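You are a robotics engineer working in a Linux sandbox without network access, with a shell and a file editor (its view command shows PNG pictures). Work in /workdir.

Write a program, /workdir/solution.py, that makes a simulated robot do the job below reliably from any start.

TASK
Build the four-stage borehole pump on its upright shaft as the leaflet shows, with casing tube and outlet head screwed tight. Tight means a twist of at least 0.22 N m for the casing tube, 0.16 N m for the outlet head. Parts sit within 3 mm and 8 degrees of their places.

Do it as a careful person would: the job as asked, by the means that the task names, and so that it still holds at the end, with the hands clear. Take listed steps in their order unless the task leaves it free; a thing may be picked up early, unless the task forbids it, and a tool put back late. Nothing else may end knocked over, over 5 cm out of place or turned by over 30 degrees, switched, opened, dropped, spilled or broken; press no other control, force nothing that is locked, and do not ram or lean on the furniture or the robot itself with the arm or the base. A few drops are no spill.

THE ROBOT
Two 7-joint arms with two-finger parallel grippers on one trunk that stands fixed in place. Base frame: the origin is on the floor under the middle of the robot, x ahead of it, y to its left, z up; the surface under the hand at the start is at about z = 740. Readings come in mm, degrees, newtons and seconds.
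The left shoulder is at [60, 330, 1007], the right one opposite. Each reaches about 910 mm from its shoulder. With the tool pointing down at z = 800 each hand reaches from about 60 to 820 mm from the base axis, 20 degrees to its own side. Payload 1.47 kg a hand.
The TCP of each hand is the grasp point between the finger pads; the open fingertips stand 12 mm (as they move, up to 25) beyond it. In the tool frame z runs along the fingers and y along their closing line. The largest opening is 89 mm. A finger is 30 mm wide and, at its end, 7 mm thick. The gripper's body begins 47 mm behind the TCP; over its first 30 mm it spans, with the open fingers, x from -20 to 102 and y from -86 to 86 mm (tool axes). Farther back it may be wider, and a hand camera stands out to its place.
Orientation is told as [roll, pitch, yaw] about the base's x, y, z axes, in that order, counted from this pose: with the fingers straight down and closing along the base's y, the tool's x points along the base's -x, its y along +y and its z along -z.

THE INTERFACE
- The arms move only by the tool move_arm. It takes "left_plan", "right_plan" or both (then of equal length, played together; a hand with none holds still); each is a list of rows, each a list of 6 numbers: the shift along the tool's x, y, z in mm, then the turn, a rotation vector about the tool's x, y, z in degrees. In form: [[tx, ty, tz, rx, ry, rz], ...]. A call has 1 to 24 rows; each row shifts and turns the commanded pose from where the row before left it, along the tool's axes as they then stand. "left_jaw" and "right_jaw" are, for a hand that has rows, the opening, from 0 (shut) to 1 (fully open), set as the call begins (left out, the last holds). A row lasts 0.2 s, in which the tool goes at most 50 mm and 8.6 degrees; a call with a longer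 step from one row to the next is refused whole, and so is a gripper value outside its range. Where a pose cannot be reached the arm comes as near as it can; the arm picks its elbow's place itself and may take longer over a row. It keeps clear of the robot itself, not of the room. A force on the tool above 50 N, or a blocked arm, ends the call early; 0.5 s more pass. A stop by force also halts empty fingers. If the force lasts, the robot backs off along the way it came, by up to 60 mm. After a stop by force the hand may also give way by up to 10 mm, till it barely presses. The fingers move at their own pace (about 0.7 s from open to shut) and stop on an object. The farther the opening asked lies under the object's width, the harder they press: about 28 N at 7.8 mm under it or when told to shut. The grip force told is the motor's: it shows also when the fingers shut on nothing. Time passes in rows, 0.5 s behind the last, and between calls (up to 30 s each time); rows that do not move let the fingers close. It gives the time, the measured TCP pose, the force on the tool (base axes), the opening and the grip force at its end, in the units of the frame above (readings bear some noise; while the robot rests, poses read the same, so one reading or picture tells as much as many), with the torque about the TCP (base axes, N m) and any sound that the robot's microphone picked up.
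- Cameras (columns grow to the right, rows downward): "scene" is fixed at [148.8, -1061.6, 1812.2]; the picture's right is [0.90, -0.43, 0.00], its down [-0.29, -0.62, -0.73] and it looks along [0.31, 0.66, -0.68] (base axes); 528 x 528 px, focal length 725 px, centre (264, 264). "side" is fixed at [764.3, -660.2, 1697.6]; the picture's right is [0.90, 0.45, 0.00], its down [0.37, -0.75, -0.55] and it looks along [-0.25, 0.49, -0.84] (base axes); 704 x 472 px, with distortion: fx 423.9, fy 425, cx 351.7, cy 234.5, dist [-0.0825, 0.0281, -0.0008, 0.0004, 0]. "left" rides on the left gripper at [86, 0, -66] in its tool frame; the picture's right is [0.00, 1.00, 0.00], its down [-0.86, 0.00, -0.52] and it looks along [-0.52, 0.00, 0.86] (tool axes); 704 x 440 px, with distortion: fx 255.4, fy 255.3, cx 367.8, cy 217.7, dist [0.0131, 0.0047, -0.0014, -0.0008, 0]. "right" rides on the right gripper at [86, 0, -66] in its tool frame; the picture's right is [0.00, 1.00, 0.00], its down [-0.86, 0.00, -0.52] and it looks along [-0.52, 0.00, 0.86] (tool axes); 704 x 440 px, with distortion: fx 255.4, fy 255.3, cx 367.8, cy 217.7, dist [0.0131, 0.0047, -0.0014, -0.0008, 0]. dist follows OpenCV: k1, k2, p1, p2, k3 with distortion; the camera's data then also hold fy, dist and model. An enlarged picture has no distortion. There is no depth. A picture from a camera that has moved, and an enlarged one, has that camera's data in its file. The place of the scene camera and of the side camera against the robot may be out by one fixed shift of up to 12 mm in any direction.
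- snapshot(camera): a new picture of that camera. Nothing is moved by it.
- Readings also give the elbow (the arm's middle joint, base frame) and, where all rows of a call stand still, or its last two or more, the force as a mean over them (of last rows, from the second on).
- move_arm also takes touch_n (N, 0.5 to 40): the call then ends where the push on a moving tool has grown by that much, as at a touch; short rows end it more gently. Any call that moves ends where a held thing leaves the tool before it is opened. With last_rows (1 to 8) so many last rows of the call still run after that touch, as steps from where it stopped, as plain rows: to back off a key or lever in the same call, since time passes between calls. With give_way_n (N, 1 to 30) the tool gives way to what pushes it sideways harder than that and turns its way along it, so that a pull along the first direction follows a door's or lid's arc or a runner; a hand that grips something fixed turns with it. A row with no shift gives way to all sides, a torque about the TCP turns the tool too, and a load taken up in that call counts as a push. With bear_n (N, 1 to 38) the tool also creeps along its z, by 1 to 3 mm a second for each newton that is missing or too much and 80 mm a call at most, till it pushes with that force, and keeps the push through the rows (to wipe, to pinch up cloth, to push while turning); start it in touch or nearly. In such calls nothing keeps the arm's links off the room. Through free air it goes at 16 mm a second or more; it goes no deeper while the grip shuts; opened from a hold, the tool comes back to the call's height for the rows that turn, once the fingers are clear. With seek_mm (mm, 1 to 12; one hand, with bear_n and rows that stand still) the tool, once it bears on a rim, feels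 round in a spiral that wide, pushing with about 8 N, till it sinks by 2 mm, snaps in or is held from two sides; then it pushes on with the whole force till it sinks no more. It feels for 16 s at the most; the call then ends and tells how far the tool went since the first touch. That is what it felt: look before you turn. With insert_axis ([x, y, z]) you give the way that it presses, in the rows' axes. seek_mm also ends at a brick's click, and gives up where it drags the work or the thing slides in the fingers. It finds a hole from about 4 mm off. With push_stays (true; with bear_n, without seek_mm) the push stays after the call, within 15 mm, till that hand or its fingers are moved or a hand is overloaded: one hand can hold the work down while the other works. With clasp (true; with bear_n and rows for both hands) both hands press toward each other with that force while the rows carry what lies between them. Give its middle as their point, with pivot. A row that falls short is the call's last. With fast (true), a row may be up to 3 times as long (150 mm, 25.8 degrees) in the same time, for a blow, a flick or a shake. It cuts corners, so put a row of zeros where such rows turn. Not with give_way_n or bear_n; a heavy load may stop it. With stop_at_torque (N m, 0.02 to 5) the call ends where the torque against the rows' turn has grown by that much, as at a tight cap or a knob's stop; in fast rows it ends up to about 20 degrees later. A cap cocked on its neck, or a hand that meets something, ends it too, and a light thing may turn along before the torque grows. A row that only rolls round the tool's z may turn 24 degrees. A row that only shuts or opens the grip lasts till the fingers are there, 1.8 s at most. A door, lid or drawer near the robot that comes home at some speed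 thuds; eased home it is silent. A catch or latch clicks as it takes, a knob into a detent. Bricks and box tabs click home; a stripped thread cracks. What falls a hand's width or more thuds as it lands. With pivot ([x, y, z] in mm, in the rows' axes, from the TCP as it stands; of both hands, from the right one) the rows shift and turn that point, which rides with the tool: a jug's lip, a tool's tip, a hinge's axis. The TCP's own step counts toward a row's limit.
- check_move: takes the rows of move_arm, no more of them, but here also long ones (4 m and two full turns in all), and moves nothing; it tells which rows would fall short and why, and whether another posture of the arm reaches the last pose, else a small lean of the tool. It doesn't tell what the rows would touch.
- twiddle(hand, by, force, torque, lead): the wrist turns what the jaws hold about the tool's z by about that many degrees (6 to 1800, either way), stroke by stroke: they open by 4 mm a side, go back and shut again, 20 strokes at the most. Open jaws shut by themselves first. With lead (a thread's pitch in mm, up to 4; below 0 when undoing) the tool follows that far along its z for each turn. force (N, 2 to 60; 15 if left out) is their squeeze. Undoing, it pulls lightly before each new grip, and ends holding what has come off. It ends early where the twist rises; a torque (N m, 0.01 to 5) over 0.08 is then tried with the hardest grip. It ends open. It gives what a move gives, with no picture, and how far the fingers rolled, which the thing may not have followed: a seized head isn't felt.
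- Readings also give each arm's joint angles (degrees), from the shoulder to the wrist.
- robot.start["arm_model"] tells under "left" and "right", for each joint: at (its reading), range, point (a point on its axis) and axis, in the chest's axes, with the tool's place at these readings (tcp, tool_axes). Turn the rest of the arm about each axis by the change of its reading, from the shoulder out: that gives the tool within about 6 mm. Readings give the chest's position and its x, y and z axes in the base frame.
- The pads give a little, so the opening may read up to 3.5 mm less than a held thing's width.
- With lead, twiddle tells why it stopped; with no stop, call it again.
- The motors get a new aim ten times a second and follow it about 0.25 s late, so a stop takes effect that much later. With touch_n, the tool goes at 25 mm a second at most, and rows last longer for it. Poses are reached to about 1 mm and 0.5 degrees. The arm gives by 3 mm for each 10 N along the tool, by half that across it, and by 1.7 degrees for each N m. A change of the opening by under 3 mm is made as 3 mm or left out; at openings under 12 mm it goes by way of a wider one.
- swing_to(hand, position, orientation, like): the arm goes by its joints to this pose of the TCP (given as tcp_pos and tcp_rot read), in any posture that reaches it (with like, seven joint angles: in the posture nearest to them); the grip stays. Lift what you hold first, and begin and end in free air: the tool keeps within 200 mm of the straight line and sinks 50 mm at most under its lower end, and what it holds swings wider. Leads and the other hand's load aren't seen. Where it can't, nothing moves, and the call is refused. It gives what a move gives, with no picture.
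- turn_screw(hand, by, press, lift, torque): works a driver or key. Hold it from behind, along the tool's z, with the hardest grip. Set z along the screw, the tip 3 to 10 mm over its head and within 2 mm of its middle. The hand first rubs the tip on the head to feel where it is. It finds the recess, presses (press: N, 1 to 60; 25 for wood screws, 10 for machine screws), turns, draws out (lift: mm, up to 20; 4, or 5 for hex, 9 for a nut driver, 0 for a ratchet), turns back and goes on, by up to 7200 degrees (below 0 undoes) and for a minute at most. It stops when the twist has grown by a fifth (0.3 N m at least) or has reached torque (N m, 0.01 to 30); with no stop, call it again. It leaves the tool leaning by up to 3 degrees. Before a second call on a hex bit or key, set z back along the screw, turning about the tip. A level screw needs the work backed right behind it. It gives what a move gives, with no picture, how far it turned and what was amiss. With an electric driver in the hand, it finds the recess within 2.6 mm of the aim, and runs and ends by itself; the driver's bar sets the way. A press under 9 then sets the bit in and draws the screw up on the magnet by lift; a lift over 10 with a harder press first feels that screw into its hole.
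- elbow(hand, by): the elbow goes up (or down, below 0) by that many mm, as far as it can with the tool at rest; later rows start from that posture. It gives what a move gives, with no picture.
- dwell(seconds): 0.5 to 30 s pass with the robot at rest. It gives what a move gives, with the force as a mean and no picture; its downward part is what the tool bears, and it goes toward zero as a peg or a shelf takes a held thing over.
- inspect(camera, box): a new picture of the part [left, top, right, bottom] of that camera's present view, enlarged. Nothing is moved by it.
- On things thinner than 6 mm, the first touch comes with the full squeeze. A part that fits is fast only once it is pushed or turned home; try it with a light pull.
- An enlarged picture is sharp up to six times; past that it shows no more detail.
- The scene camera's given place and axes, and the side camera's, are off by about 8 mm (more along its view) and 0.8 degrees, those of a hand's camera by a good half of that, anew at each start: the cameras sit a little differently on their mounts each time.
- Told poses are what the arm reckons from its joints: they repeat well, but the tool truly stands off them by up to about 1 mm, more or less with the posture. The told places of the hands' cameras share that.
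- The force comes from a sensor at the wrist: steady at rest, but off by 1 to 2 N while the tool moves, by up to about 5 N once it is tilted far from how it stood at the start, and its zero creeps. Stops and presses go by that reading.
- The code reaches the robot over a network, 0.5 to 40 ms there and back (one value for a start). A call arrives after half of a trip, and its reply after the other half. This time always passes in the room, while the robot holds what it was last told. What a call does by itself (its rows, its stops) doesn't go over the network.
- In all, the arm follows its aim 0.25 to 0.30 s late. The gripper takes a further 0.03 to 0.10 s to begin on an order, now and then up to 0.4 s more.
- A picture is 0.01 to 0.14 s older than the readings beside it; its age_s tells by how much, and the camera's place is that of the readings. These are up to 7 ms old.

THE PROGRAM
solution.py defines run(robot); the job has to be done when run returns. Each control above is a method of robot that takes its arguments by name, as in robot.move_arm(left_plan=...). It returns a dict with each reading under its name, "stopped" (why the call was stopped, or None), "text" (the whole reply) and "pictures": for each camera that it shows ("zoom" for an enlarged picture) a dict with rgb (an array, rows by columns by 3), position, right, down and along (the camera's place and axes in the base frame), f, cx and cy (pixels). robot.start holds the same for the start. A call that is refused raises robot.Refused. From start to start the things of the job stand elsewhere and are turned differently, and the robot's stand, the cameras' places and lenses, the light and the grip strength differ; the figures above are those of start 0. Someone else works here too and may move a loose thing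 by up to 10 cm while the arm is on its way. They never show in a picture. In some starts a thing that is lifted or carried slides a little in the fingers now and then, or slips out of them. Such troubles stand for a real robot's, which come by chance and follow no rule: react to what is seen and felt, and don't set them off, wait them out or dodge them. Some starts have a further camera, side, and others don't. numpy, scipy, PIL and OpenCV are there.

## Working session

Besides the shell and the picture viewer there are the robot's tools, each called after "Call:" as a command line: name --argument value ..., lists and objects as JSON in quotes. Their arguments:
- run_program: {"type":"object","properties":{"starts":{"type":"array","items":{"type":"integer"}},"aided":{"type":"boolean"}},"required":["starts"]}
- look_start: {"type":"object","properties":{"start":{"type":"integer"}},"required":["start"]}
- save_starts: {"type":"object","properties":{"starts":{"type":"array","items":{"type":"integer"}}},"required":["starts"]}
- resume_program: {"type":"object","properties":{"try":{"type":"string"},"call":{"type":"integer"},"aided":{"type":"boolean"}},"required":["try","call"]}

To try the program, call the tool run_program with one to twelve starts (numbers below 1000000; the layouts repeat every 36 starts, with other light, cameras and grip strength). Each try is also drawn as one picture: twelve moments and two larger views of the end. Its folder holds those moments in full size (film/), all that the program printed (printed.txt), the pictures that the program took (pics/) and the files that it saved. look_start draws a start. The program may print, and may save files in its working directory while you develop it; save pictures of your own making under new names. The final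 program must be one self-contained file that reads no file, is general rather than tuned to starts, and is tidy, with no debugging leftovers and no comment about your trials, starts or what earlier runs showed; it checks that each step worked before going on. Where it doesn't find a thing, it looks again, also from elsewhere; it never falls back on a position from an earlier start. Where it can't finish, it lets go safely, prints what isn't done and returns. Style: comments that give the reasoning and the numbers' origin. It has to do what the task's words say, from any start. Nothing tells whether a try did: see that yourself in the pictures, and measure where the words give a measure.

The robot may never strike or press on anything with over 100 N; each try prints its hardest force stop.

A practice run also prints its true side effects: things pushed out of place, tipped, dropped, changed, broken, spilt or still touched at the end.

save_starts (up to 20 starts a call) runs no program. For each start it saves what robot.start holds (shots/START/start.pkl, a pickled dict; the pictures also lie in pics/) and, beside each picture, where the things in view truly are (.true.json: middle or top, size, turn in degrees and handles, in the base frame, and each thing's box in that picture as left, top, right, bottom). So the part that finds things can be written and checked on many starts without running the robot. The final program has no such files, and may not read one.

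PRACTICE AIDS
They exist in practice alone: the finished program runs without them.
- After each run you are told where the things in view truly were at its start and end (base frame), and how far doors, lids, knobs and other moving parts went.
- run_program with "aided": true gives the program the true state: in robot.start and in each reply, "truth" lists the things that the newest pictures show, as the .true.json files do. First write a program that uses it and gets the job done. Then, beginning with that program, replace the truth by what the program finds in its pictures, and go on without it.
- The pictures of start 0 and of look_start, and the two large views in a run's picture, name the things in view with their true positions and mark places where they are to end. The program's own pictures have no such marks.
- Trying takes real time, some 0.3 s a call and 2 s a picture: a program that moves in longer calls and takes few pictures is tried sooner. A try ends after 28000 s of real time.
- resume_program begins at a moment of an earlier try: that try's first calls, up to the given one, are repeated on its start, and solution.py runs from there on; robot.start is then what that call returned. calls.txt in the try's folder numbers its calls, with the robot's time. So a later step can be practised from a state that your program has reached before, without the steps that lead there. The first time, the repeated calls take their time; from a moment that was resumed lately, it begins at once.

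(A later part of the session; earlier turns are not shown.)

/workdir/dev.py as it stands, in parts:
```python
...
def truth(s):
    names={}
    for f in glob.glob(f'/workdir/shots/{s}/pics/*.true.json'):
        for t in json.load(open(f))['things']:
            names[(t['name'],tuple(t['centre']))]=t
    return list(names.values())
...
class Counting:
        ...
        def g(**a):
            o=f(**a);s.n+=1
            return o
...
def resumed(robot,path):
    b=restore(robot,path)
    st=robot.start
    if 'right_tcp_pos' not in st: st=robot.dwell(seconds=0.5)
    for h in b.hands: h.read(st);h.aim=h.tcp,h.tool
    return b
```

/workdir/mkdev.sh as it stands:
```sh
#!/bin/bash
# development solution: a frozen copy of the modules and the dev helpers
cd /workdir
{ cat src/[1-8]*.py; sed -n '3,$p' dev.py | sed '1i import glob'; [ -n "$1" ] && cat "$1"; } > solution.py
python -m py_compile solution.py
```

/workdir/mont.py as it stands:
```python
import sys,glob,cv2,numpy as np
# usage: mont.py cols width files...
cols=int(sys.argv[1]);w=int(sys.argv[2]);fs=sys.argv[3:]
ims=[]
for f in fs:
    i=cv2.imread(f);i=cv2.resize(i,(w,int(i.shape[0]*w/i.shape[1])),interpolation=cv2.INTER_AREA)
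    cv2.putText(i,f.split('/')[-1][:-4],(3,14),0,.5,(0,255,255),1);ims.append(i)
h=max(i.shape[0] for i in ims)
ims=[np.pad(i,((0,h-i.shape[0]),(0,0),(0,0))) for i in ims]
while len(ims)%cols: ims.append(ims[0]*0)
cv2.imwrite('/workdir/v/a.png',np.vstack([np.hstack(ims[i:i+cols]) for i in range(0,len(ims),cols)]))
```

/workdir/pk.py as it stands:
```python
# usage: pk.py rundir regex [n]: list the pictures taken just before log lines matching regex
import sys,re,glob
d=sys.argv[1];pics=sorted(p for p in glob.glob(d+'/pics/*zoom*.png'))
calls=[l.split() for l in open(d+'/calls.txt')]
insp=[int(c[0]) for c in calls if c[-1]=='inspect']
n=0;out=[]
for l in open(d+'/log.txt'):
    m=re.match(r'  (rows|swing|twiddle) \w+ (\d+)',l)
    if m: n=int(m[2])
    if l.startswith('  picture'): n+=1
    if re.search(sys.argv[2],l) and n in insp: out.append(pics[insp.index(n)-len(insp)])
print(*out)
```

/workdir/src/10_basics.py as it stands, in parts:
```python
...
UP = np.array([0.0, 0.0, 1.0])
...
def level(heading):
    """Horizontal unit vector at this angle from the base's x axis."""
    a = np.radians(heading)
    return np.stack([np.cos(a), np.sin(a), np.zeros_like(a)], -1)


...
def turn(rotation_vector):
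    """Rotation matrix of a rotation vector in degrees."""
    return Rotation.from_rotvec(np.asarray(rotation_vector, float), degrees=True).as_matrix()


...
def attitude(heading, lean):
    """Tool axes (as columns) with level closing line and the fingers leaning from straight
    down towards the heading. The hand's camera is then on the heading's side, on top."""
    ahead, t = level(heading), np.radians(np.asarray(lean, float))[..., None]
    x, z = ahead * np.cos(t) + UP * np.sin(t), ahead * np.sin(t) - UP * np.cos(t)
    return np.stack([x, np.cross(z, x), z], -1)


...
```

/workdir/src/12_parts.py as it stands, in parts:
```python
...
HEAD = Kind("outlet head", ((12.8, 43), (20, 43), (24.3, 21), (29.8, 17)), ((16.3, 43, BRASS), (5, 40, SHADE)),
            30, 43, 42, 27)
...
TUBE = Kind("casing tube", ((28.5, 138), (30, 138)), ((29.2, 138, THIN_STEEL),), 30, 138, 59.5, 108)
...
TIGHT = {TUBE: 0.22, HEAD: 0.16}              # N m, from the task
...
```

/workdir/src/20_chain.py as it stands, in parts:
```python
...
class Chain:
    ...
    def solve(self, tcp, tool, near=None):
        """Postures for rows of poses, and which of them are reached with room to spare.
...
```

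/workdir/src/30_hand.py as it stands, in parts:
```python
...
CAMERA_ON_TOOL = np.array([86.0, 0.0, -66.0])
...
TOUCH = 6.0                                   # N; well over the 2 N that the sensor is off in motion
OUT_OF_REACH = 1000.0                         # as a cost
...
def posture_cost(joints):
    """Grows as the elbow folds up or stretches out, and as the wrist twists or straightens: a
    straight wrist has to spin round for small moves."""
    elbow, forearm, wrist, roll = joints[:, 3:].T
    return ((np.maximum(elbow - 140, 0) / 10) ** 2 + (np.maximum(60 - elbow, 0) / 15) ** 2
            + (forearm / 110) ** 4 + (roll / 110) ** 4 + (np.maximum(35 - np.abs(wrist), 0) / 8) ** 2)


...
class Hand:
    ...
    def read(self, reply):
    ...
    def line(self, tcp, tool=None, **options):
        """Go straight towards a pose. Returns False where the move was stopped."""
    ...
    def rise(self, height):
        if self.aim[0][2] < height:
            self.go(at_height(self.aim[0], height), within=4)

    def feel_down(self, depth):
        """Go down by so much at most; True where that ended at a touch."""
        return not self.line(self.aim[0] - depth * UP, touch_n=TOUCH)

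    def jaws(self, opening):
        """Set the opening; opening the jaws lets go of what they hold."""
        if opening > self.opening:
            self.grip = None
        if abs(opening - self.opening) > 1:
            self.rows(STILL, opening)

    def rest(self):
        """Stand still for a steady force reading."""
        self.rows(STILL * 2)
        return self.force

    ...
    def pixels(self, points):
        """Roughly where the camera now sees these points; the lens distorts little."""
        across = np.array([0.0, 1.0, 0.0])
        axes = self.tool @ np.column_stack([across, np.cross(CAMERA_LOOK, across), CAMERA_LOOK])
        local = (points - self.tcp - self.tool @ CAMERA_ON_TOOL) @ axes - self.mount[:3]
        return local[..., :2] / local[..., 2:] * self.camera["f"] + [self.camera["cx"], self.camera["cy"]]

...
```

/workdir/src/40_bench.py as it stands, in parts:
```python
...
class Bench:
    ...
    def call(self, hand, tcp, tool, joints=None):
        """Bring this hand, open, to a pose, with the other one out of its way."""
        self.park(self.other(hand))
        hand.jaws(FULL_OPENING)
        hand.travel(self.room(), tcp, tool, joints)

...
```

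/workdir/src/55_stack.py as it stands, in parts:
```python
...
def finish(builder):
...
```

View /workdir/v/a.png

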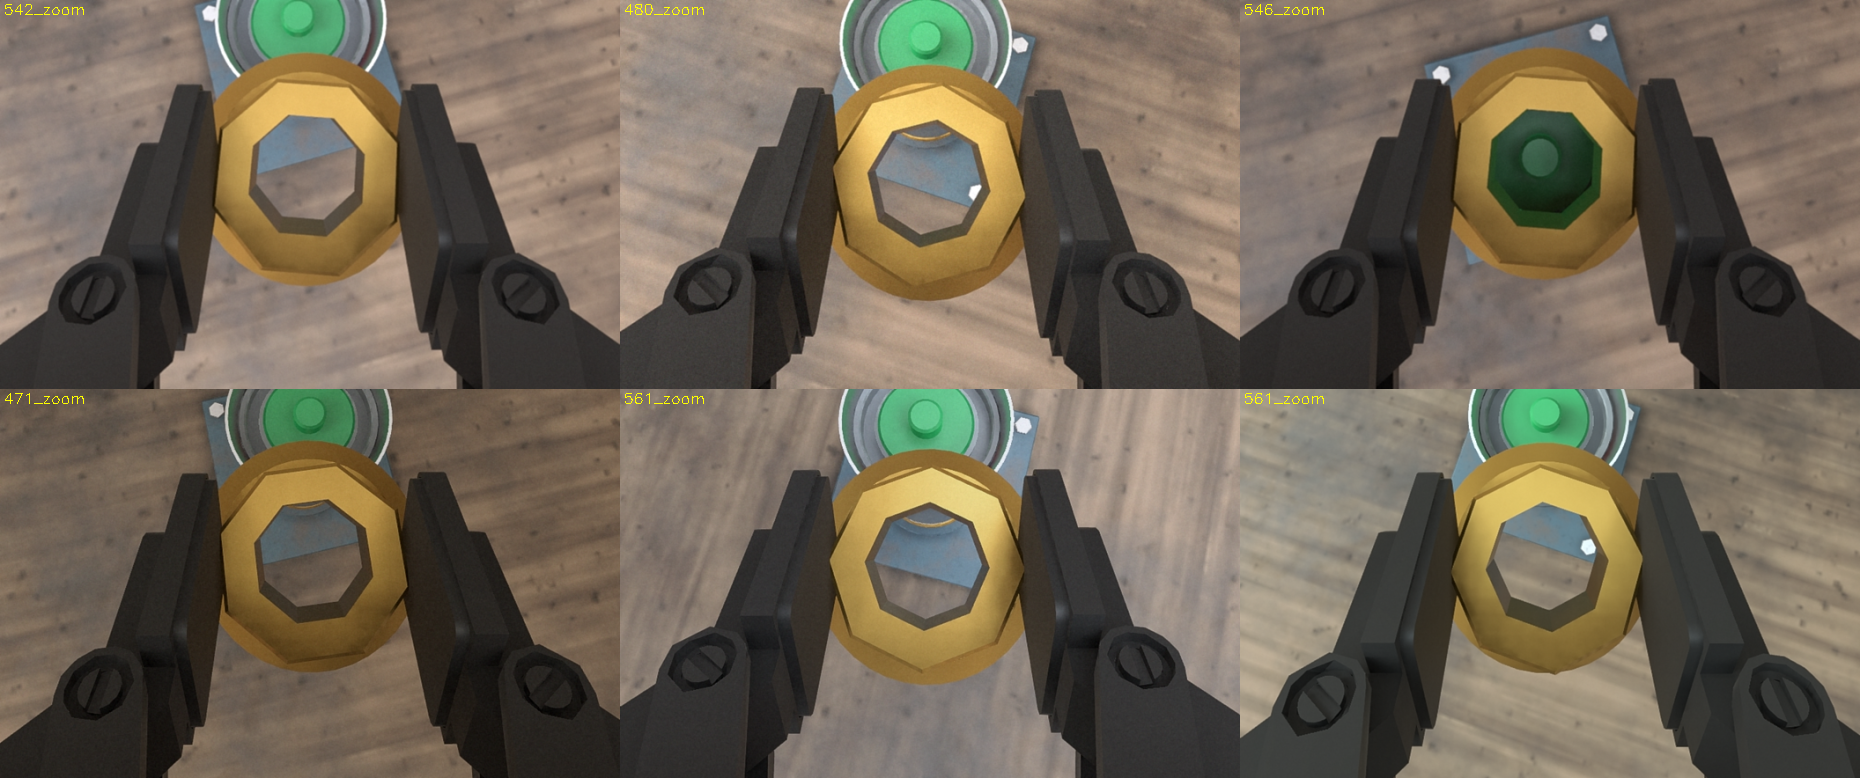

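```bash
cd /workdir; cat > e1.py <<'E'

def run(robot):
    b=resumed(robot,'/workdir/runs/031_start9/ck_19_443*')
    h=b.hands[0]
    z0=969.4-174.5
    tool0=h.aim[1].copy()
    foot_t=(np.array([564.81,-60.96,740+174.5])-np.array([558.2,-58.5,969.4]))@tool0
    def foot(): return h.tcp+h.tool@foot_t-[0,0,740]
    def show(t): print(t,np.round(foot(),1),h.force,h.torque,h.opening,h.stopped and h.stopped[:30])
    A=np.array([564.81,-60.96,740.])
    def put(z,off=(0,0,0),rv=(0,0,0),**o):
        T=turn(rv)@tool0
        return h.line(A+off+z*UP-T@foot_t,T,**o)
    for off,rv in [((0,0,0),(0,0,20)),((0,0,0),(0,0,-20)),((0,0,0),(3,0,0)),((0,0,0),(-3,0,0)),((0,0,0),(0,3,0)),((0,0,0),(0,-3,0)),((1,0,0),(0,0,0)),((-1,0,0),(0,0,0)),((0,1,0),(0,0,0)),((0,-1,0),(0,0,0))]:
        put(186,off,rv);put(166,off,rv,touch_n=6);show((off,rv))
        put(190,off,rv,touch_n=10);show('   up')
        if h.stopped: break
E
./mkdev.sh e1.py
```

```text
(no output)
```

Call:
resume_program --try "031_start9" --call 495

```text
start 9: the program ran to its end; ended at 862 s after 30 calls; force stops 0; side effects: bore head is still touched; picture: runs/033_start9/film.png
truly, at the start (base frame, mm): strainer ring middle [589.0, 345.0, 753.0], turned -94.0 degrees; thrust spacer middle [790.0, 166.0, 746.0], turned 65.0 degrees; stage cup middle [403.0, -28.0, 748.0], turned 146.0 degrees; stage impeller middle [628.0, 23.0, 750.0], turned -78.0 degrees; stage diffuser middle [370.0, -334.0, 746.0], turned 130.0 degrees; stage cup middle [742.0, -130.0, 748.0], turned -97.0 degrees; stage impeller middle [795.0, -359.0, 750.0], turned -18.0 degrees; stage diffuser middle [507.0, -424.0, 746.0], turned 176.0 degrees; stage cup middle [679.0, 376.0, 748.0], turned 59.0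 degrees; stage impeller middle [539.0, -151.0, 750.0], turned 87.0 degrees; stage diffuser middle [573.0, -228.0, 746.0], turned 1.0 degrees; stage cup middle [603.0, 205.0, 748.0], turned -66.0 degrees; stage impeller middle [652.0, -376.0, 750.0], turned -47.0 degrees; stage diffuser middle [747.0, -5.0, 746.0], turned -36.0 degrees; bearing sleeve middle [680.0, -140.0, 745.0], turned 111.0 degrees; bearing spider middle [656.0, 99.0, 749.0], turned -23.0 degrees
truly, at the end (base frame, mm): strainer ring middle [565.0, -61.0, 775.0], turned -134.0 degrees; valve seat middle [565.0, -60.0, 907.0], turned -111.0 degrees; valve poppet middle [566.0, -59.0, 915.0], turned 65.0 degrees; casing tube middle [565.0, -60.0, 857.0], turned -5.0 degrees; outlet head middle [565.0, -62.0, 951.0], turned -92.0 degrees; leaflet middle [924.0, -30.0, 873.0], turned -90.0 degrees
((0, 0, 0), (0, 0, 20)) [565.  -60.  174.7] [-0.2 -0.1 -2.3] [-0.02  0.11  0.02] 41.6 stopped in row 1 (right hand):
   up [564.1 -60.8 189.5] [ 0.1 -0.1 -3.8] [-0.01  0.06  0.  ] 41.6 None
((0, 0, 0), (0, 0, -20)) [564.4 -60.8 174.4] [ 0.2  0.3 -2.6] [0.07 0.02 0.01] 41.6 stopped in row 1 (right hand):
   up [564.9 -62.  190. ] [ 0.1 -0.5 -3.3] [0.08 0.09 0.03] 41.6 None
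((0, 0, 0), (3, 0, 0)) [564.3 -60.6 176. ] [ 0.2  0.8 -2.2] [0.08 0.1  0.05] 41.6 stopped in row 1 (right hand):
   up [564.7 -61.9 189.9] [ 0.5 -0.2 -3.8] [0.   0.09 0.  ] 41.6 None
((0, 0, 0), (-3, 0, 0)) [565.  -61.6 182.4] [-0.1 -0.1 -3.4] [0.02 0.08 0.01] 41.6 stopped in row 1 (right hand):
   up [564.4 -61.4 189.5] [ 0.2 -0.3 -3.4] [0.04 0.11 0.01] 41.6 None
((0, 0, 0), (0, 3, 0)) [564.1 -60.5 175.4] [-1.1  0.1 -3. ] [0.06 0.14 0.04] 41.6 stopped in row 1 (right hand):
   up [566.2 -62.1 189.8] [ 0.  -0.3 -3.6] [0.03 0.05 0.03] 41.6 None
((0, 0, 0), (0, -3, 0)) [566.3 -61.7 175.2] [ 0.7  0.4 -2.6] [-0.04  0.05  0.01] 41.6 stopped in row 1 (right hand):
   up [563.9 -60.8 189.8] [ 0.1  0.2 -3.7] [-0.04  0.06 -0.03] 41.6 None
((1, 0, 0), (0, 0, 0)) [565.6 -60.5 174.9] [ 0.   0.1 -2.3] [0.01 0.09 0.03] 41.6 stopped in row 1 (right hand):
   up [565.9 -61.5 189.7] [ 0.4 -0.1 -3.6] [ 0.    0.11 -0.01] 41.6 None
((-1, 0, 0), (0, 0, 0)) [564.2 -60.8 174.6] [ 2.5  0.2 -2.6] [ 0.08 -0.04  0.08] 41.6 stopped in row 1 (right hand):
   up [563.2 -61.1 189.7] [ 0.  -0.2 -3.7] [0.01 0.05 0.01] 41.1 None
((0, 1, 0), (0, 0, 0)) [564.3 -60.5 174.7] [ 0.1 -0.5 -2.6] [-0.02  0.03  0.03] 41.1 stopped in row 1 (right hand):
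   up [564.4 -59.5 190.2] [ 0.1 -0.1 -3.8] [0.   0.05 0.  ] 41.1 None
((0, -1, 0), (0, 0, 0)) [565.  -61.1 174.5] [ 0.7  0.5 -2.6] [0.04 0.03 0.03] 41.1 stopped in row 1 (right hand):
   up [564.9 -62.7 190. ] [ 0.2 -0.2 -3.9] [0.   0.04 0.01] 41.1 None
```

```bash
cd /workdir; ls v | head -50; ls runs | head -80 | tr '\n' ' '; for s in 9 2 7 13 3; do grep -A4 'TAKE casing' runs/031_start$s/log.txt | grep -E 'TAKE' ; python pk.py runs/031_start$s '^  located' | tr ' ' '\n' | tail -9 | tr '\n' ' '; echo; done
```

```text
a.png
b.png
002_start1 003_start0 004_start0 005_start0 006_start0 007_start0 008_start0 009_start0 010_start0 011_start0 012_start0 012_start11 012_start13 012_start2 012_start3 012_start5 012_start6 012_start9 013_start0 014_start0 015_start0 016_start0 017_start0 018_start0 019_start0 020_start0 021_start0 022_start0 023_start0 024_start0 025_start0 026_start0 027_start0 028_start0 029_start1 030_start1 030_start2 031_start13 031_start2 031_start3 031_start4 031_start7 031_start9 032_start9 033_start9 TAKE casing tube [728.57, -251.25, 740.0] right heading 0.87 lean 45.0 79.5 7.17
TAKE casing tube [479.9, -299.54, 740.0] left heading 255.0 lean 44.0 75.5 0.35
TAKE casing tube [444.77, -300.96, 740.0] right heading 82.5 lean 44.0 75.5 2.27
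runs/031_start9/pics/421_zoom.png runs/031_start9/pics/425_zoom.png runs/031_start9/pics/435_zoom.png runs/031_start9/pics/467_zoom.png runs/031_start9/pics/471_zoom.png runs/031_start9/pics/493_zoom.png runs/031_start9/pics/496_zoom.png runs/031_start9/pics/535_zoom.png runs/031_start9/pics/538_zoom.png 
TAKE casing tube [608.99, -305.01, 740.0] left heading -45.54 lean 30.0 79.5 4.12
TAKE casing tube [420.76, -160.78, 740.0] left heading 255.0 lean 44.0 75.5 1.04
runs/031_start2/pics/400_zoom.png runs/031_start2/pics/415_zoom.png runs/031_start2/pics/418_zoom.png runs/031_start2/pics/433_zoom.png runs/031_start2/pics/436_zoom.png runs/031_start2/pics/446_zoom.png runs/031_start2/pics/450_zoom.png runs/031_start2/pics/472_zoom.png runs/031_start2/pics/476_zoom.png 
TAKE casing tube [590.74, -324.08, 740.0] right heading 32.65 lean -22.0 79.5 5.14
TAKE casing tube [590.78, -324.1, 740.0] right heading 32.45 lean 45.0 79.5 5.28
TAKE casing tube [559.72, -341.16, 740.0] right heading 45.0 lean 44.0 75.5 1.58
runs/031_start7/pics/371_zoom.png runs/031_start7/pics/386_zoom.png runs/031_start7/pics/389_zoom.png runs/031_start7/pics/422_zoom.png runs/031_start7/pics/425_zoom.png runs/031_start7/pics/435_zoom.png runs/031_start7/pics/438_zoom.png runs/031_start7/pics/463_zoom.png runs/031_start7/pics/466_zoom.png 
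TAKE casing tube [740.13, -444.42, 740.0] right heading 62.51 lean 30.0 79.5 1.72
TAKE casing tube [580.72, -399.86, 740.0] right heading 45.0 lean 44.0 75.5 1.48
runs/031_start13/pics/479_zoom.png runs/031_start13/pics/493_zoom.png runs/031_start13/pics/496_zoom.png runs/031_start13/pics/513_zoom.png runs/031_start13/pics/516_zoom.png runs/031_start13/pics/527_zoom.png runs/031_start13/pics/530_zoom.png runs/031_start13/pics/553_zoom.png runs/031_start13/pics/557_zoom.png 
TAKE casing tube [583.64, -292.68, 740.0] right heading 46.82 lean 45.0 79.5 4.16
TAKE casing tube [560.15, -298.9, 740.0] right heading -45.0 lean 44.0 75.5 1.57
TAKE casing tube [586.89, -273.04, 740.0] right heading 45.49 lean -12.0 79.5 5.82
TAKE casing tube [700.58, -279.38, 740.0] right heading -45.0 lean 44.0 75.5 0.84
runs/031_start3/pics/468_zoom.png runs/031_start3/pics/471_zoom.png runs/031_start3/pics/481_zoom.png runs/031_start3/pics/512_zoom.png runs/031_start3/pics/515_zoom.png runs/031_start3/pics/527_zoom.png runs/031_start3/pics/530_zoom.png runs/031_start3/pics/552_zoom.png runs/031_start3/pics/555_zoom.png 
```

```bash
cd /workdir; python mont.py 3 620 runs/031_start9/pics/{421,467}_zoom.png runs/031_start9/pics/479_zoom.png runs/031_start2/pics/{433,446}_zoom.png runs/031_start7/pics/{422,435}_zoom.png runs/031_start13/pics/{513,527}_zoom.png; cp v/a.png v/b.png; ls runs/003_start0/pics runs/002_start1/pics | head -60 | tr '\n' ' '
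```

```text
runs/002_start1/pics: 000_left.json 000_left.png 000_right.json 000_right.png 000_scene.json 000_scene.png 000_side.json 000_side.png  runs/003_start0/pics: 000_left.json 000_left.png 000_right.json 000_right.png 000_scene.json 000_scene.png 000_side.json 000_side.png 001_zoom.json 001_zoom.png 002_zoom.json 002_zoom.png 003_zoom.json 003_zoom.png 004_zoom.json 004_zoom.png 005_zoom.json 005_zoom.png 
```

View /workdir/v/b.png

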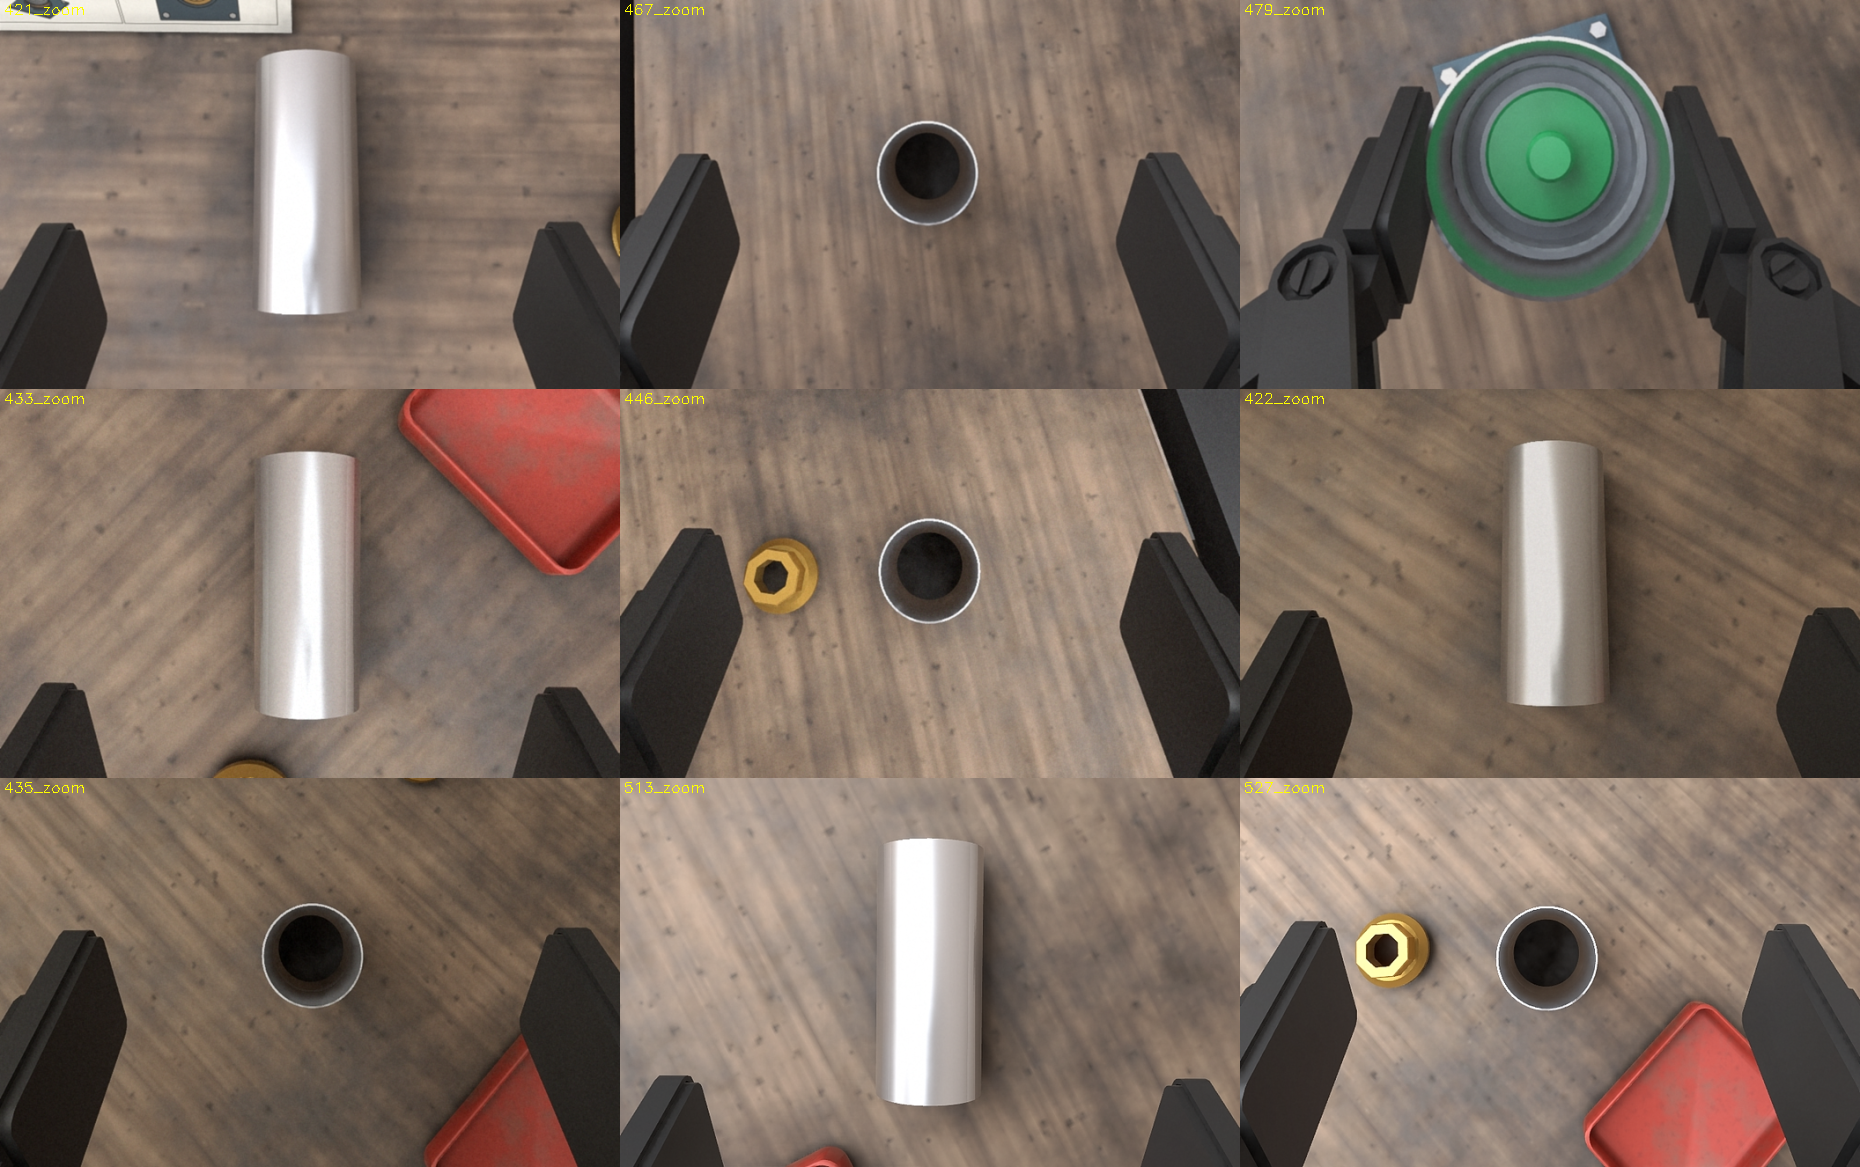

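```bash
cd /workdir; ls shots | tr '\n' ' '; python - <<'E'
from dev import *
for s in range(36):
    if not os.path.exists(f'shots/{s}'): continue
    for t in truth(s):
        if 'casing' in t['name'] or ('outlet' in t['name'] and s<2): print(s,{k:v for k,v in t.items() if k!='box'})
E
grep 'TAKE casing' runs/030_start1/log.txt runs/02[0-9]*/log.txt runs/01[3-9]*/log.txt
```

```text
0 1 10 11 12 13 14 15 16 17 18 19 2 3 4 5 6 7 8 9 runs/030_start1/log.txt:TAKE casing tube [551.84, -368.41, 740.0] right heading 267.17 lean 30.0 79.5 3.46
runs/030_start1/log.txt:TAKE casing tube [440.39, -378.84, 740.0] left heading -30.0 lean 44.0 75.5 1.41
runs/030_start1/log.txt:TAKE casing tube [440.5, -378.09, 740.0] left heading -30.0 lean 44.0 75.5 1.46
runs/030_start1/log.txt:TAKE casing tube [440.5, -378.35, 740.0] left heading -30.0 lean 44.0 75.5 1.44
runs/030_start1/log.txt:TAKE casing tube [440.0, -377.89, 740.0] left heading 262.5 lean 44.0 75.5 1.4
runs/024_start0/log.txt:TAKE casing tube [541.4, -419.1, 740.0] right 37.5 44.0 75 1.61
```

```bash
cd /workdir; python mont.py 2 900 runs/003_start0/pics/00[1-5]_zoom.png
```

```text
(no output)
```

View /workdir/v/a.png

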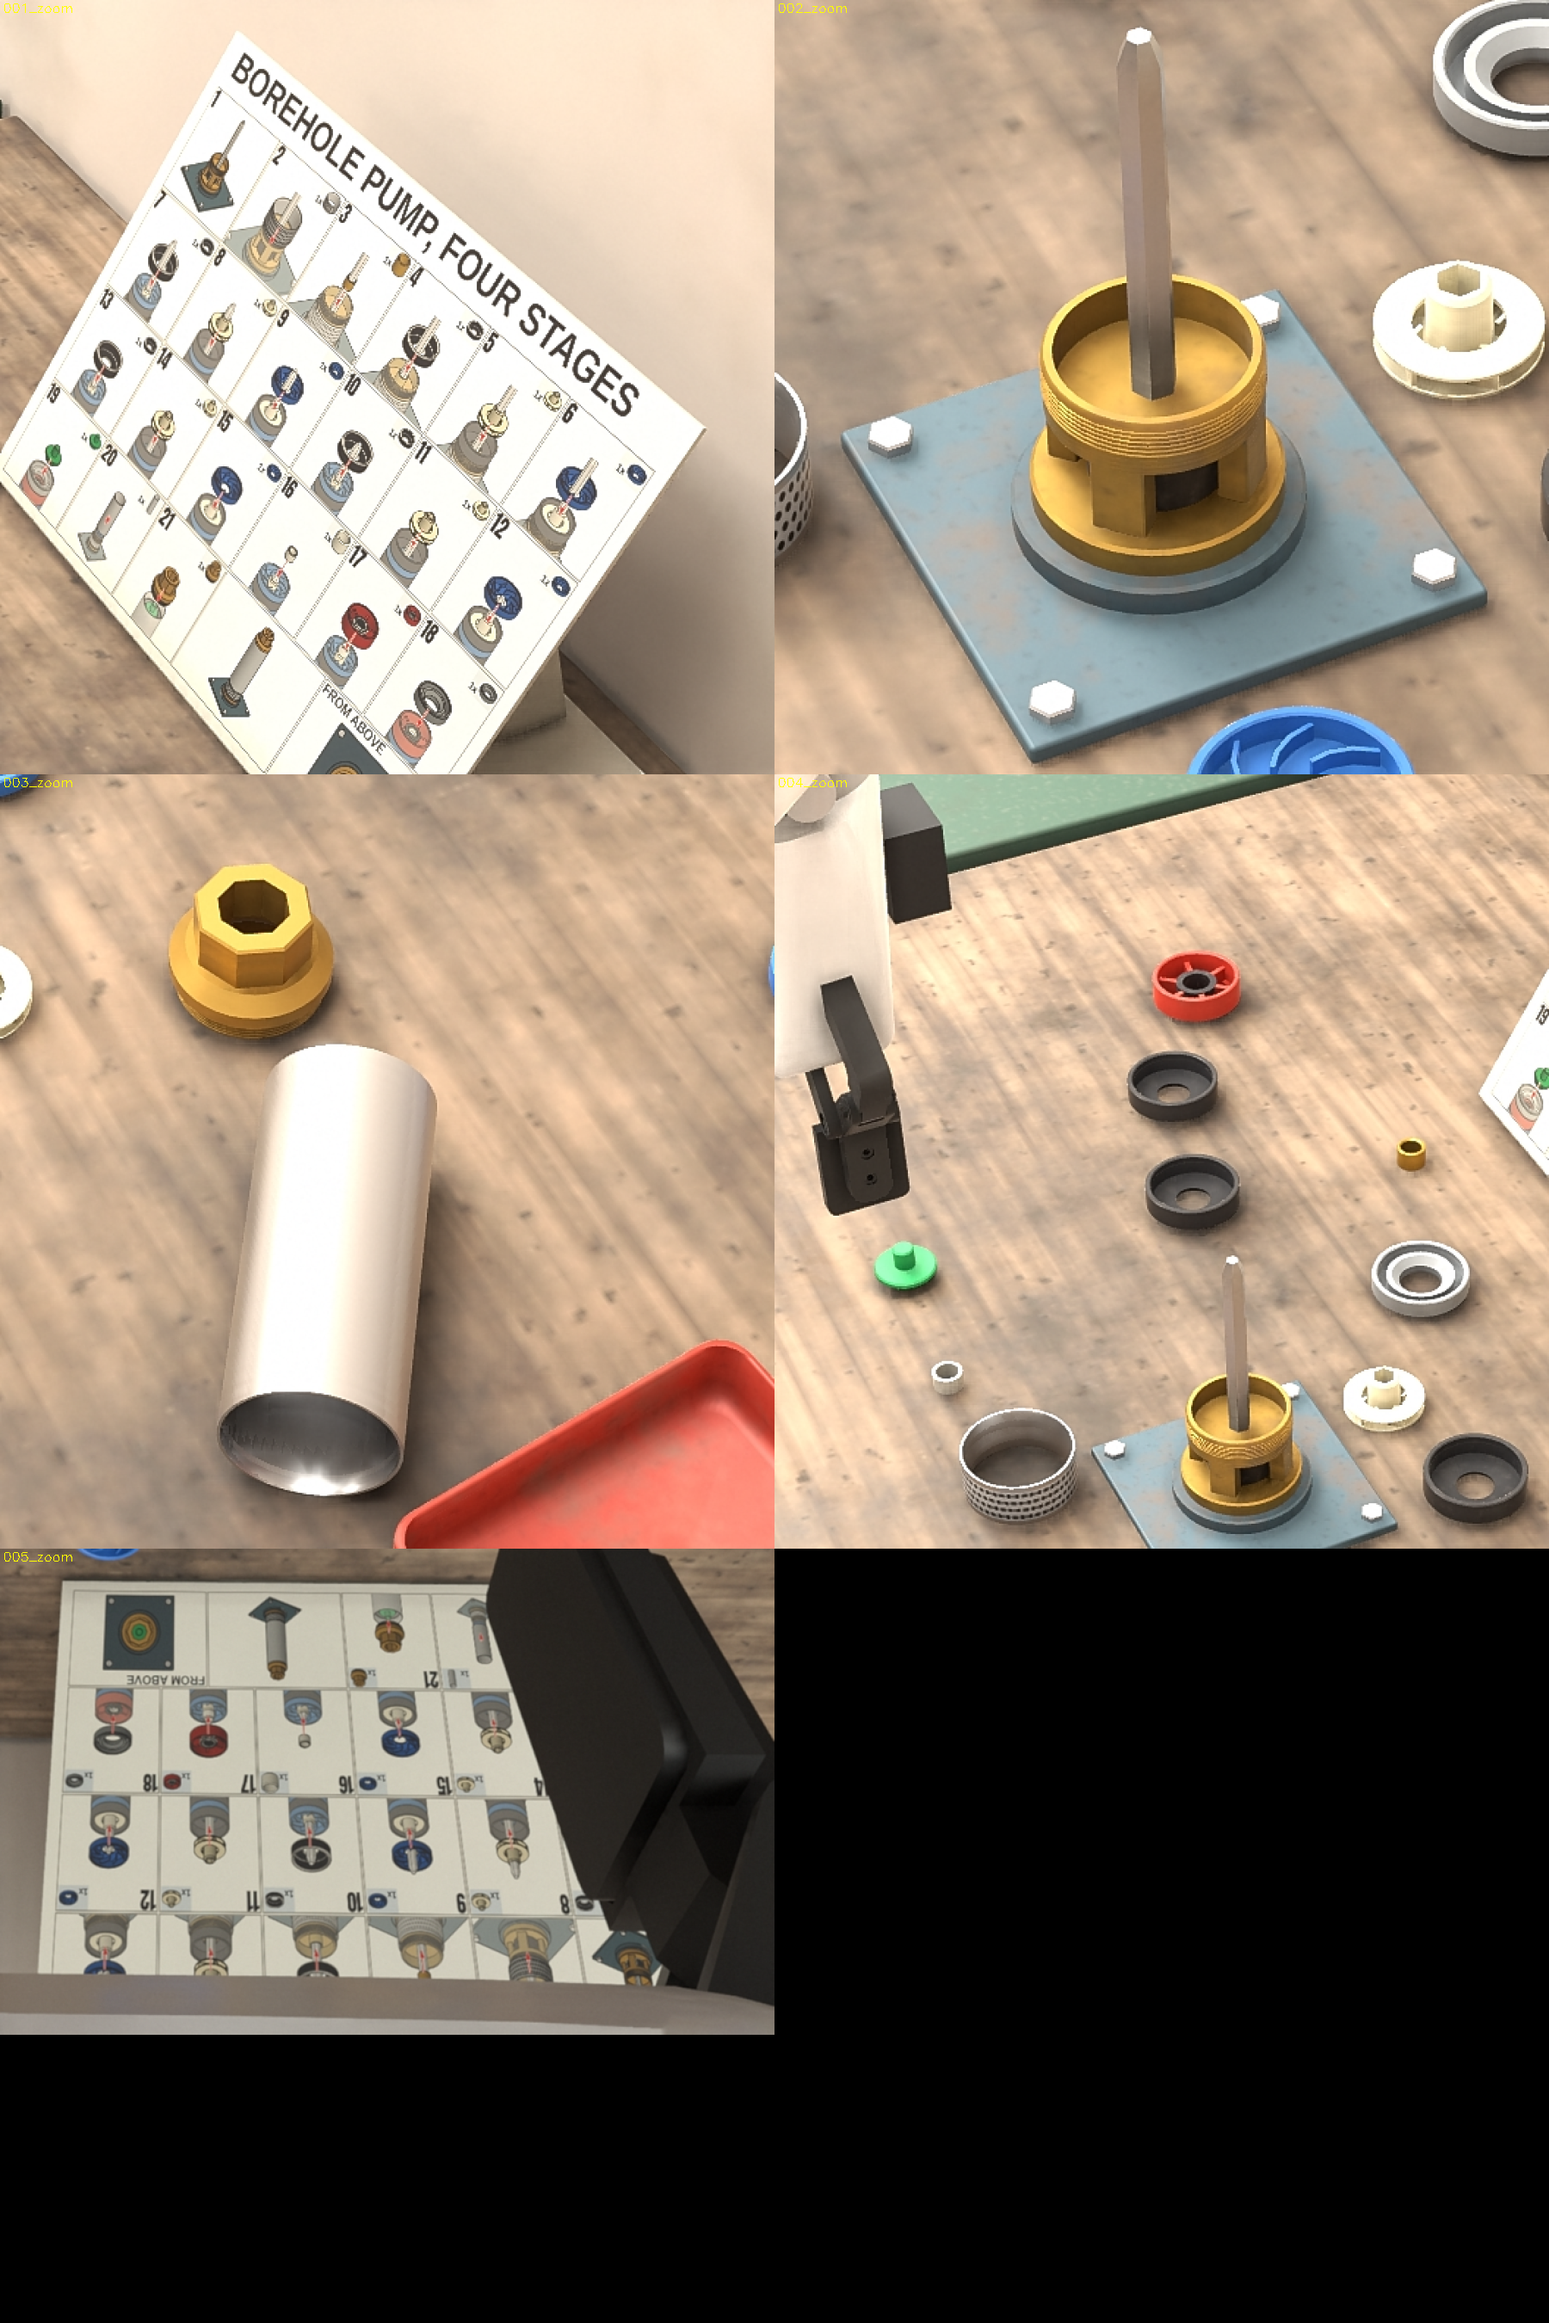

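```bash
cd /workdir; cat > e1.py <<'E'

def run(robot):
    b=resumed(robot,'/workdir/runs/031_start9/ck_19_443*')
    h=b.hands[0];bench=b.bench;kind=HEAD
    bench.things=[]
    h.feel_down(40);h.jaws(52);h.rise(1040)
    bench.stack_top=220
    tcp = np.array([564.8,-60.7,740]) + (174.5 + kind.height +8) * UP
    tools = attitude(np.arange(-180.0, 180, 5), np.zeros(72))
    joints, reached = h.chain.solve(np.tile(tcp, (len(tools), 1)), tools)
    costs = posture_cost(joints) + (joints[:, 6] / 20) ** 2 + OUT_OF_REACH * ~reached
    tool,joints=tools[costs.argmin()], joints[costs.argmin()]
    bench.call(h, tcp + 60 * UP, tool, h.chain.solve(tcp + 60 * UP, tool, joints)[0][0])
    h.line(tcp, touch_n=TOUCH, opening=kind.width + 20)
    for i in range(3):
        reply = b.robot.twiddle(hand=h.name, by=400, force=20, torque=TIGHT[kind] * 4 / 3, lead=0.01)
        print(reply['text'][:260],reply['fingers rolled'],reply['stopped'])
        h.read(reply);h.aim=h.tcp,h.tool
        h.jaws(0);h.line(h.aim[0]+4*UP,touch_n=10);h.rest();print('pull',h.tcp,h.force,h.stopped)
        h.line(h.aim[0]-14*UP,touch_n=6);print('back',h.tcp,h.force);h.jaws(60)
        if reply['stopped']: break
E
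./mkdev.sh e1.py
```

```text
(no output)
```

Call:
resume_program --try "031_start9" --call 495

```text
start 9: the program ran to its end; ended at 943 s after 24 calls; force stops 0; side effects: none; picture: runs/034_start9/film.png
truly, at the start (base frame, mm): strainer ring middle [589.0, 345.0, 753.0], turned -94.0 degrees; thrust spacer middle [790.0, 166.0, 746.0], turned 65.0 degrees; stage cup middle [403.0, -28.0, 748.0], turned 146.0 degrees; stage impeller middle [628.0, 23.0, 750.0], turned -78.0 degrees; stage diffuser middle [370.0, -334.0, 746.0], turned 130.0 degrees; stage cup middle [742.0, -130.0, 748.0], turned -97.0 degrees; stage impeller middle [795.0, -359.0, 750.0], turned -18.0 degrees; stage diffuser middle [507.0, -424.0, 746.0], turned 176.0 degrees; stage cup middle [679.0, 376.0, 748.0], turned 59.0 degrees; stage impeller middle [539.0, -151.0, 750.0], turned 87.0 degrees; stage diffuser middle [573.0, -228.0, 746.0], turned 1.0 degrees; stage cup middle [603.0, 205.0, 748.0], turned -66.0 degrees; stage impeller middle [652.0, -376.0, 750.0], turned -47.0 degrees; stage diffuser middle [747.0, -5.0, 746.0], turned -36.0 degrees; bearing sleeve middle [680.0, -140.0, 745.0], turned 111.0 degrees; bearing spider middle [656.0, 99.0, 749.0], turned -23.0 degrees
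truly, at the end (base frame, mm): strainer ring middle [565.0, -61.0, 775.0], turned -134.0 degrees; valve seat middle [565.0, -60.0, 907.0], turned -111.0 degrees; valve poppet middle [566.0, -59.0, 915.0], turned 65.0 degrees; casing tube middle [565.0, -60.0, 857.0], turned -5.0 degrees; outlet head middle [565.0, -60.0, 936.0], turned 155.0 degrees; leaflet middle [924.0, -30.0, 873.0], turned -90.0 degrees
t: 867.3
left_tcp_pos: [380.0, 450.4, 1100.3]
left_tcp_rot: [0.0, 14.9, -160.0]
left_contact_force: [0.1, -0.5, -0.1]
left_mean force: [0.12, -0.44, 0.12]
left_ft_torque: [0.07, 0.01, 0.01]
left_grip_width: 88.4
left_finger_force: 0.1
left_joint angles: [-20.2 400.0 None
pull [565.1 -60.3 967.9] [ 0.2  0.2 -3.7] None
back [565.2 -60.1 965.1] [-0.7 -0.6 -0.8]
t: 902.4
left_tcp_pos: [380.0, 450.4, 1100.3]
left_tcp_rot: [0.0, 14.9, -160.0]
left_contact_force: [0.3, -0.4, 0.1]
left_mean force: [0.17, -0.41, 0.13]
left_ft_torque: [0.07, 0.04, 0.01]
left_grip_width: 88.4
left_finger_force: 0.1
left_joint angles: [-20.2, 400.0 None
pull [564.9 -59.8 967.8] [ 0.3 -0.1 -3.8] None
back [564.9 -60.3 965. ] [-0.6 -0.4 -1.2]
t: 937.0
left_tcp_pos: [380.0, 450.4, 1100.3]
left_tcp_rot: [0.0, 14.9, -160.0]
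left_contact_force: [0.2, -0.6, 0.1]
left_mean force: [0.19, -0.5, 0.12]
left_ft_torque: [0.1, 0.03, 0.02]
left_grip_width: 88.4
left_finger_force: 0.0
left_joint angles: [-20.2, - 400.0 None
pull [565.4 -59.2 968. ] [-0.1 -0.3 -3.7] None
back [565.5 -59.3 965.1] [-0.9 -0.5 -0.7]
```

```bash
cd /workdir; python - <<'E'
import cv2,numpy as np
from dev import *
fs=['runs/031_start9/pics/471_zoom.png','runs/031_start2/pics/450_zoom.png','runs/031_start7/pics/438_zoom.png','runs/031_start13/pics/530_zoom.png','runs/031_start9/pics/467_zoom.png','runs/031_start2/pics/446_zoom.png','runs/031_start7/pics/435_zoom.png','runs/031_start13/pics/527_zoom.png']
o=[]
for k,f in enumerate(fs):
    i=cv2.imread(f);h,w=i.shape[:2];print(h,w)
    r=h//2 if k<4 else h//5
    cy=h//2 if k<4 else int(h*.45)
    c=i[cy-r:cy+r,w//2-r:w//2+r]
    c=(255*(c/255.)**0.55).astype(np.uint8)
    o.append(cv2.resize(c,(480,480),interpolation=cv2.INTER_CUBIC))
cv2.imwrite('v/a.png',np.vstack([np.hstack(o[:4]),np.hstack(o[4:])]))
E
```

```text
442 704
442 704
442 704
442 704
442 704
442 704
442 704
442 704
```

View /workdir/v/a.png

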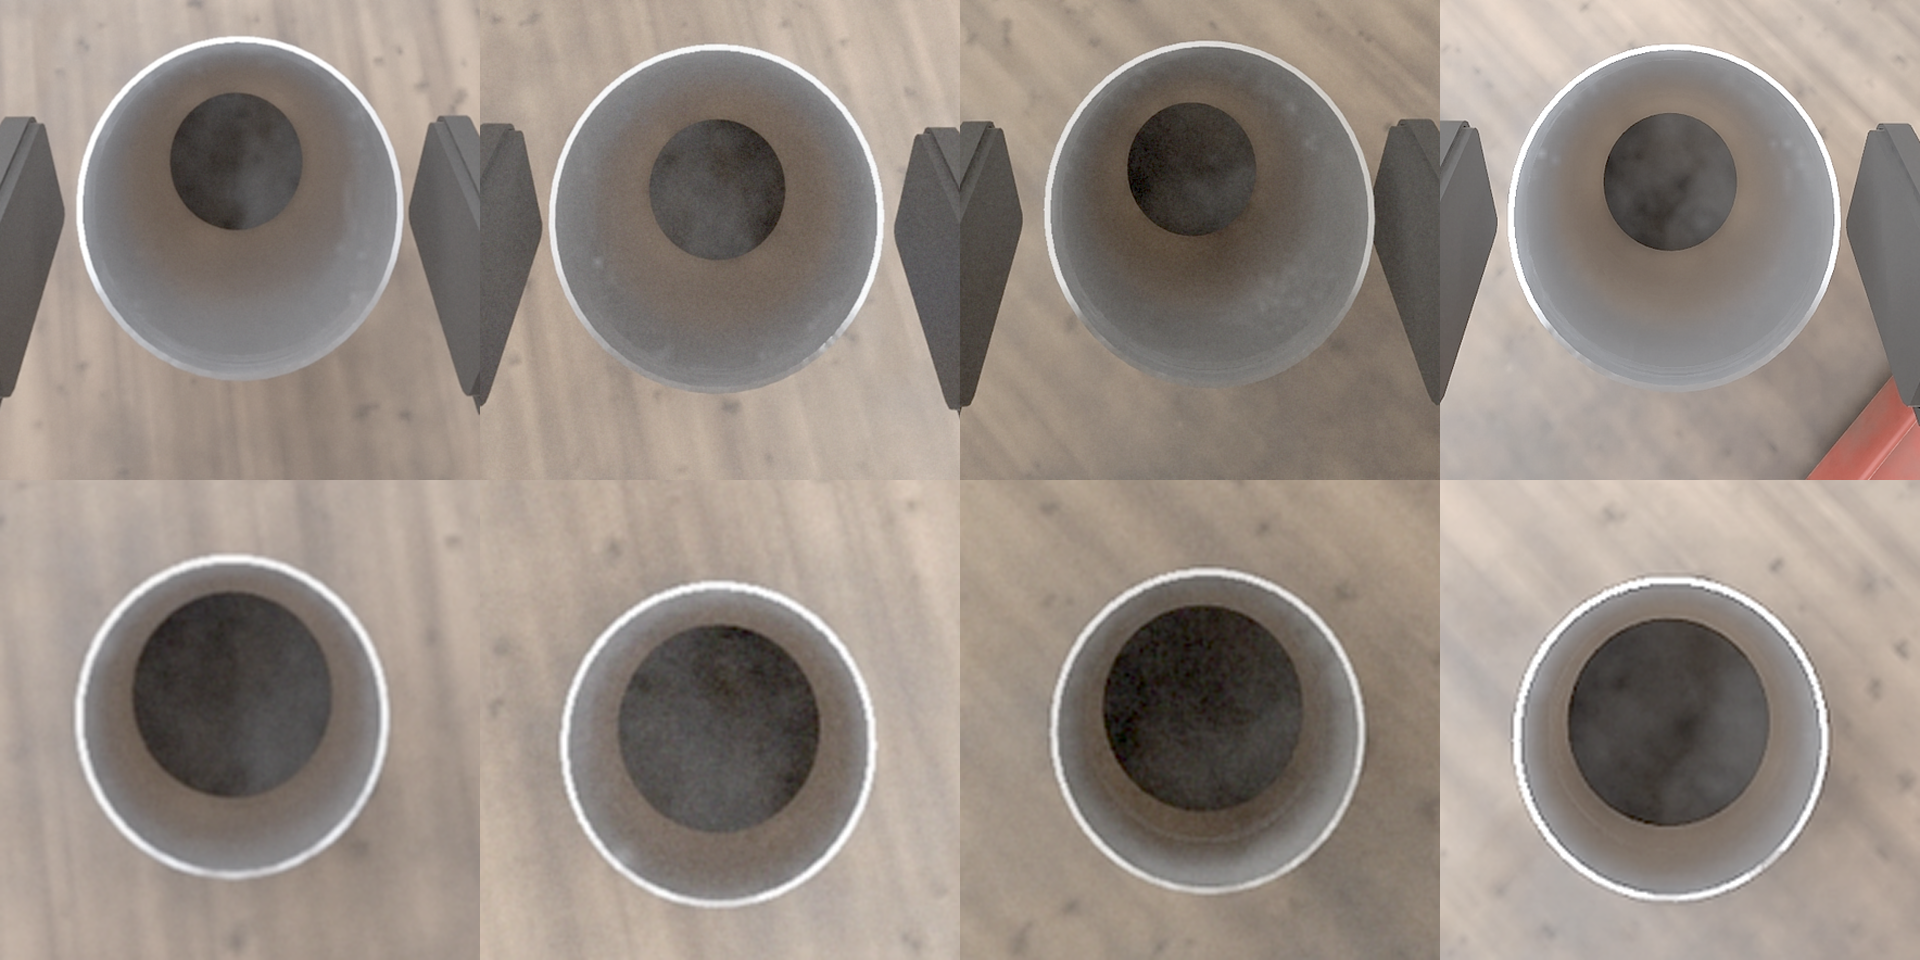

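```bash
cd /workdir; cat > e1.py <<'E'

_lg=lying_grasps
def lying_grasps(bench,thing):
    return [g for g in _lg(bench,thing) if (g.tool@g.grip.axis)[0]>0.5]
def run(robot):
    b=resumed(robot,'/workdir/runs/031_start9/ck_18_375*')
    bench=b.bench;h=b.hands[0]
    tube=next(t for t in bench.things if t.kind is TUBE)
    for s in (1,-1):
        end=tube.foot+30*UP+s*69*level(tube.heading)
        for hd,lean,dist,z in ((tube.heading+(180 if s>0 else 0)+70*(s>0),40,130,190),):
            cam=end+dist*level(hd+180)*(1)+(z-30)*UP
            tool=attitude(hd,lean)
            try:
                bench.call(h,cam-tool@CAMERA_ON_TOOL,tool)
                r=b.robot.inspect(camera='right',box=[int(x) for x in (lambda p:(p[0]-59,max(0,p[1]-37),p[0]+59,max(0,p[1]-37)+74))(h.pixels(end))])
                print(s,[t for t in r.get('truth',[]) if 'casing' in str(t)])
            except Exception as e: print(e)
    finish(b)
E
./mkdev.sh e1.py
```

```text
(no output)
```

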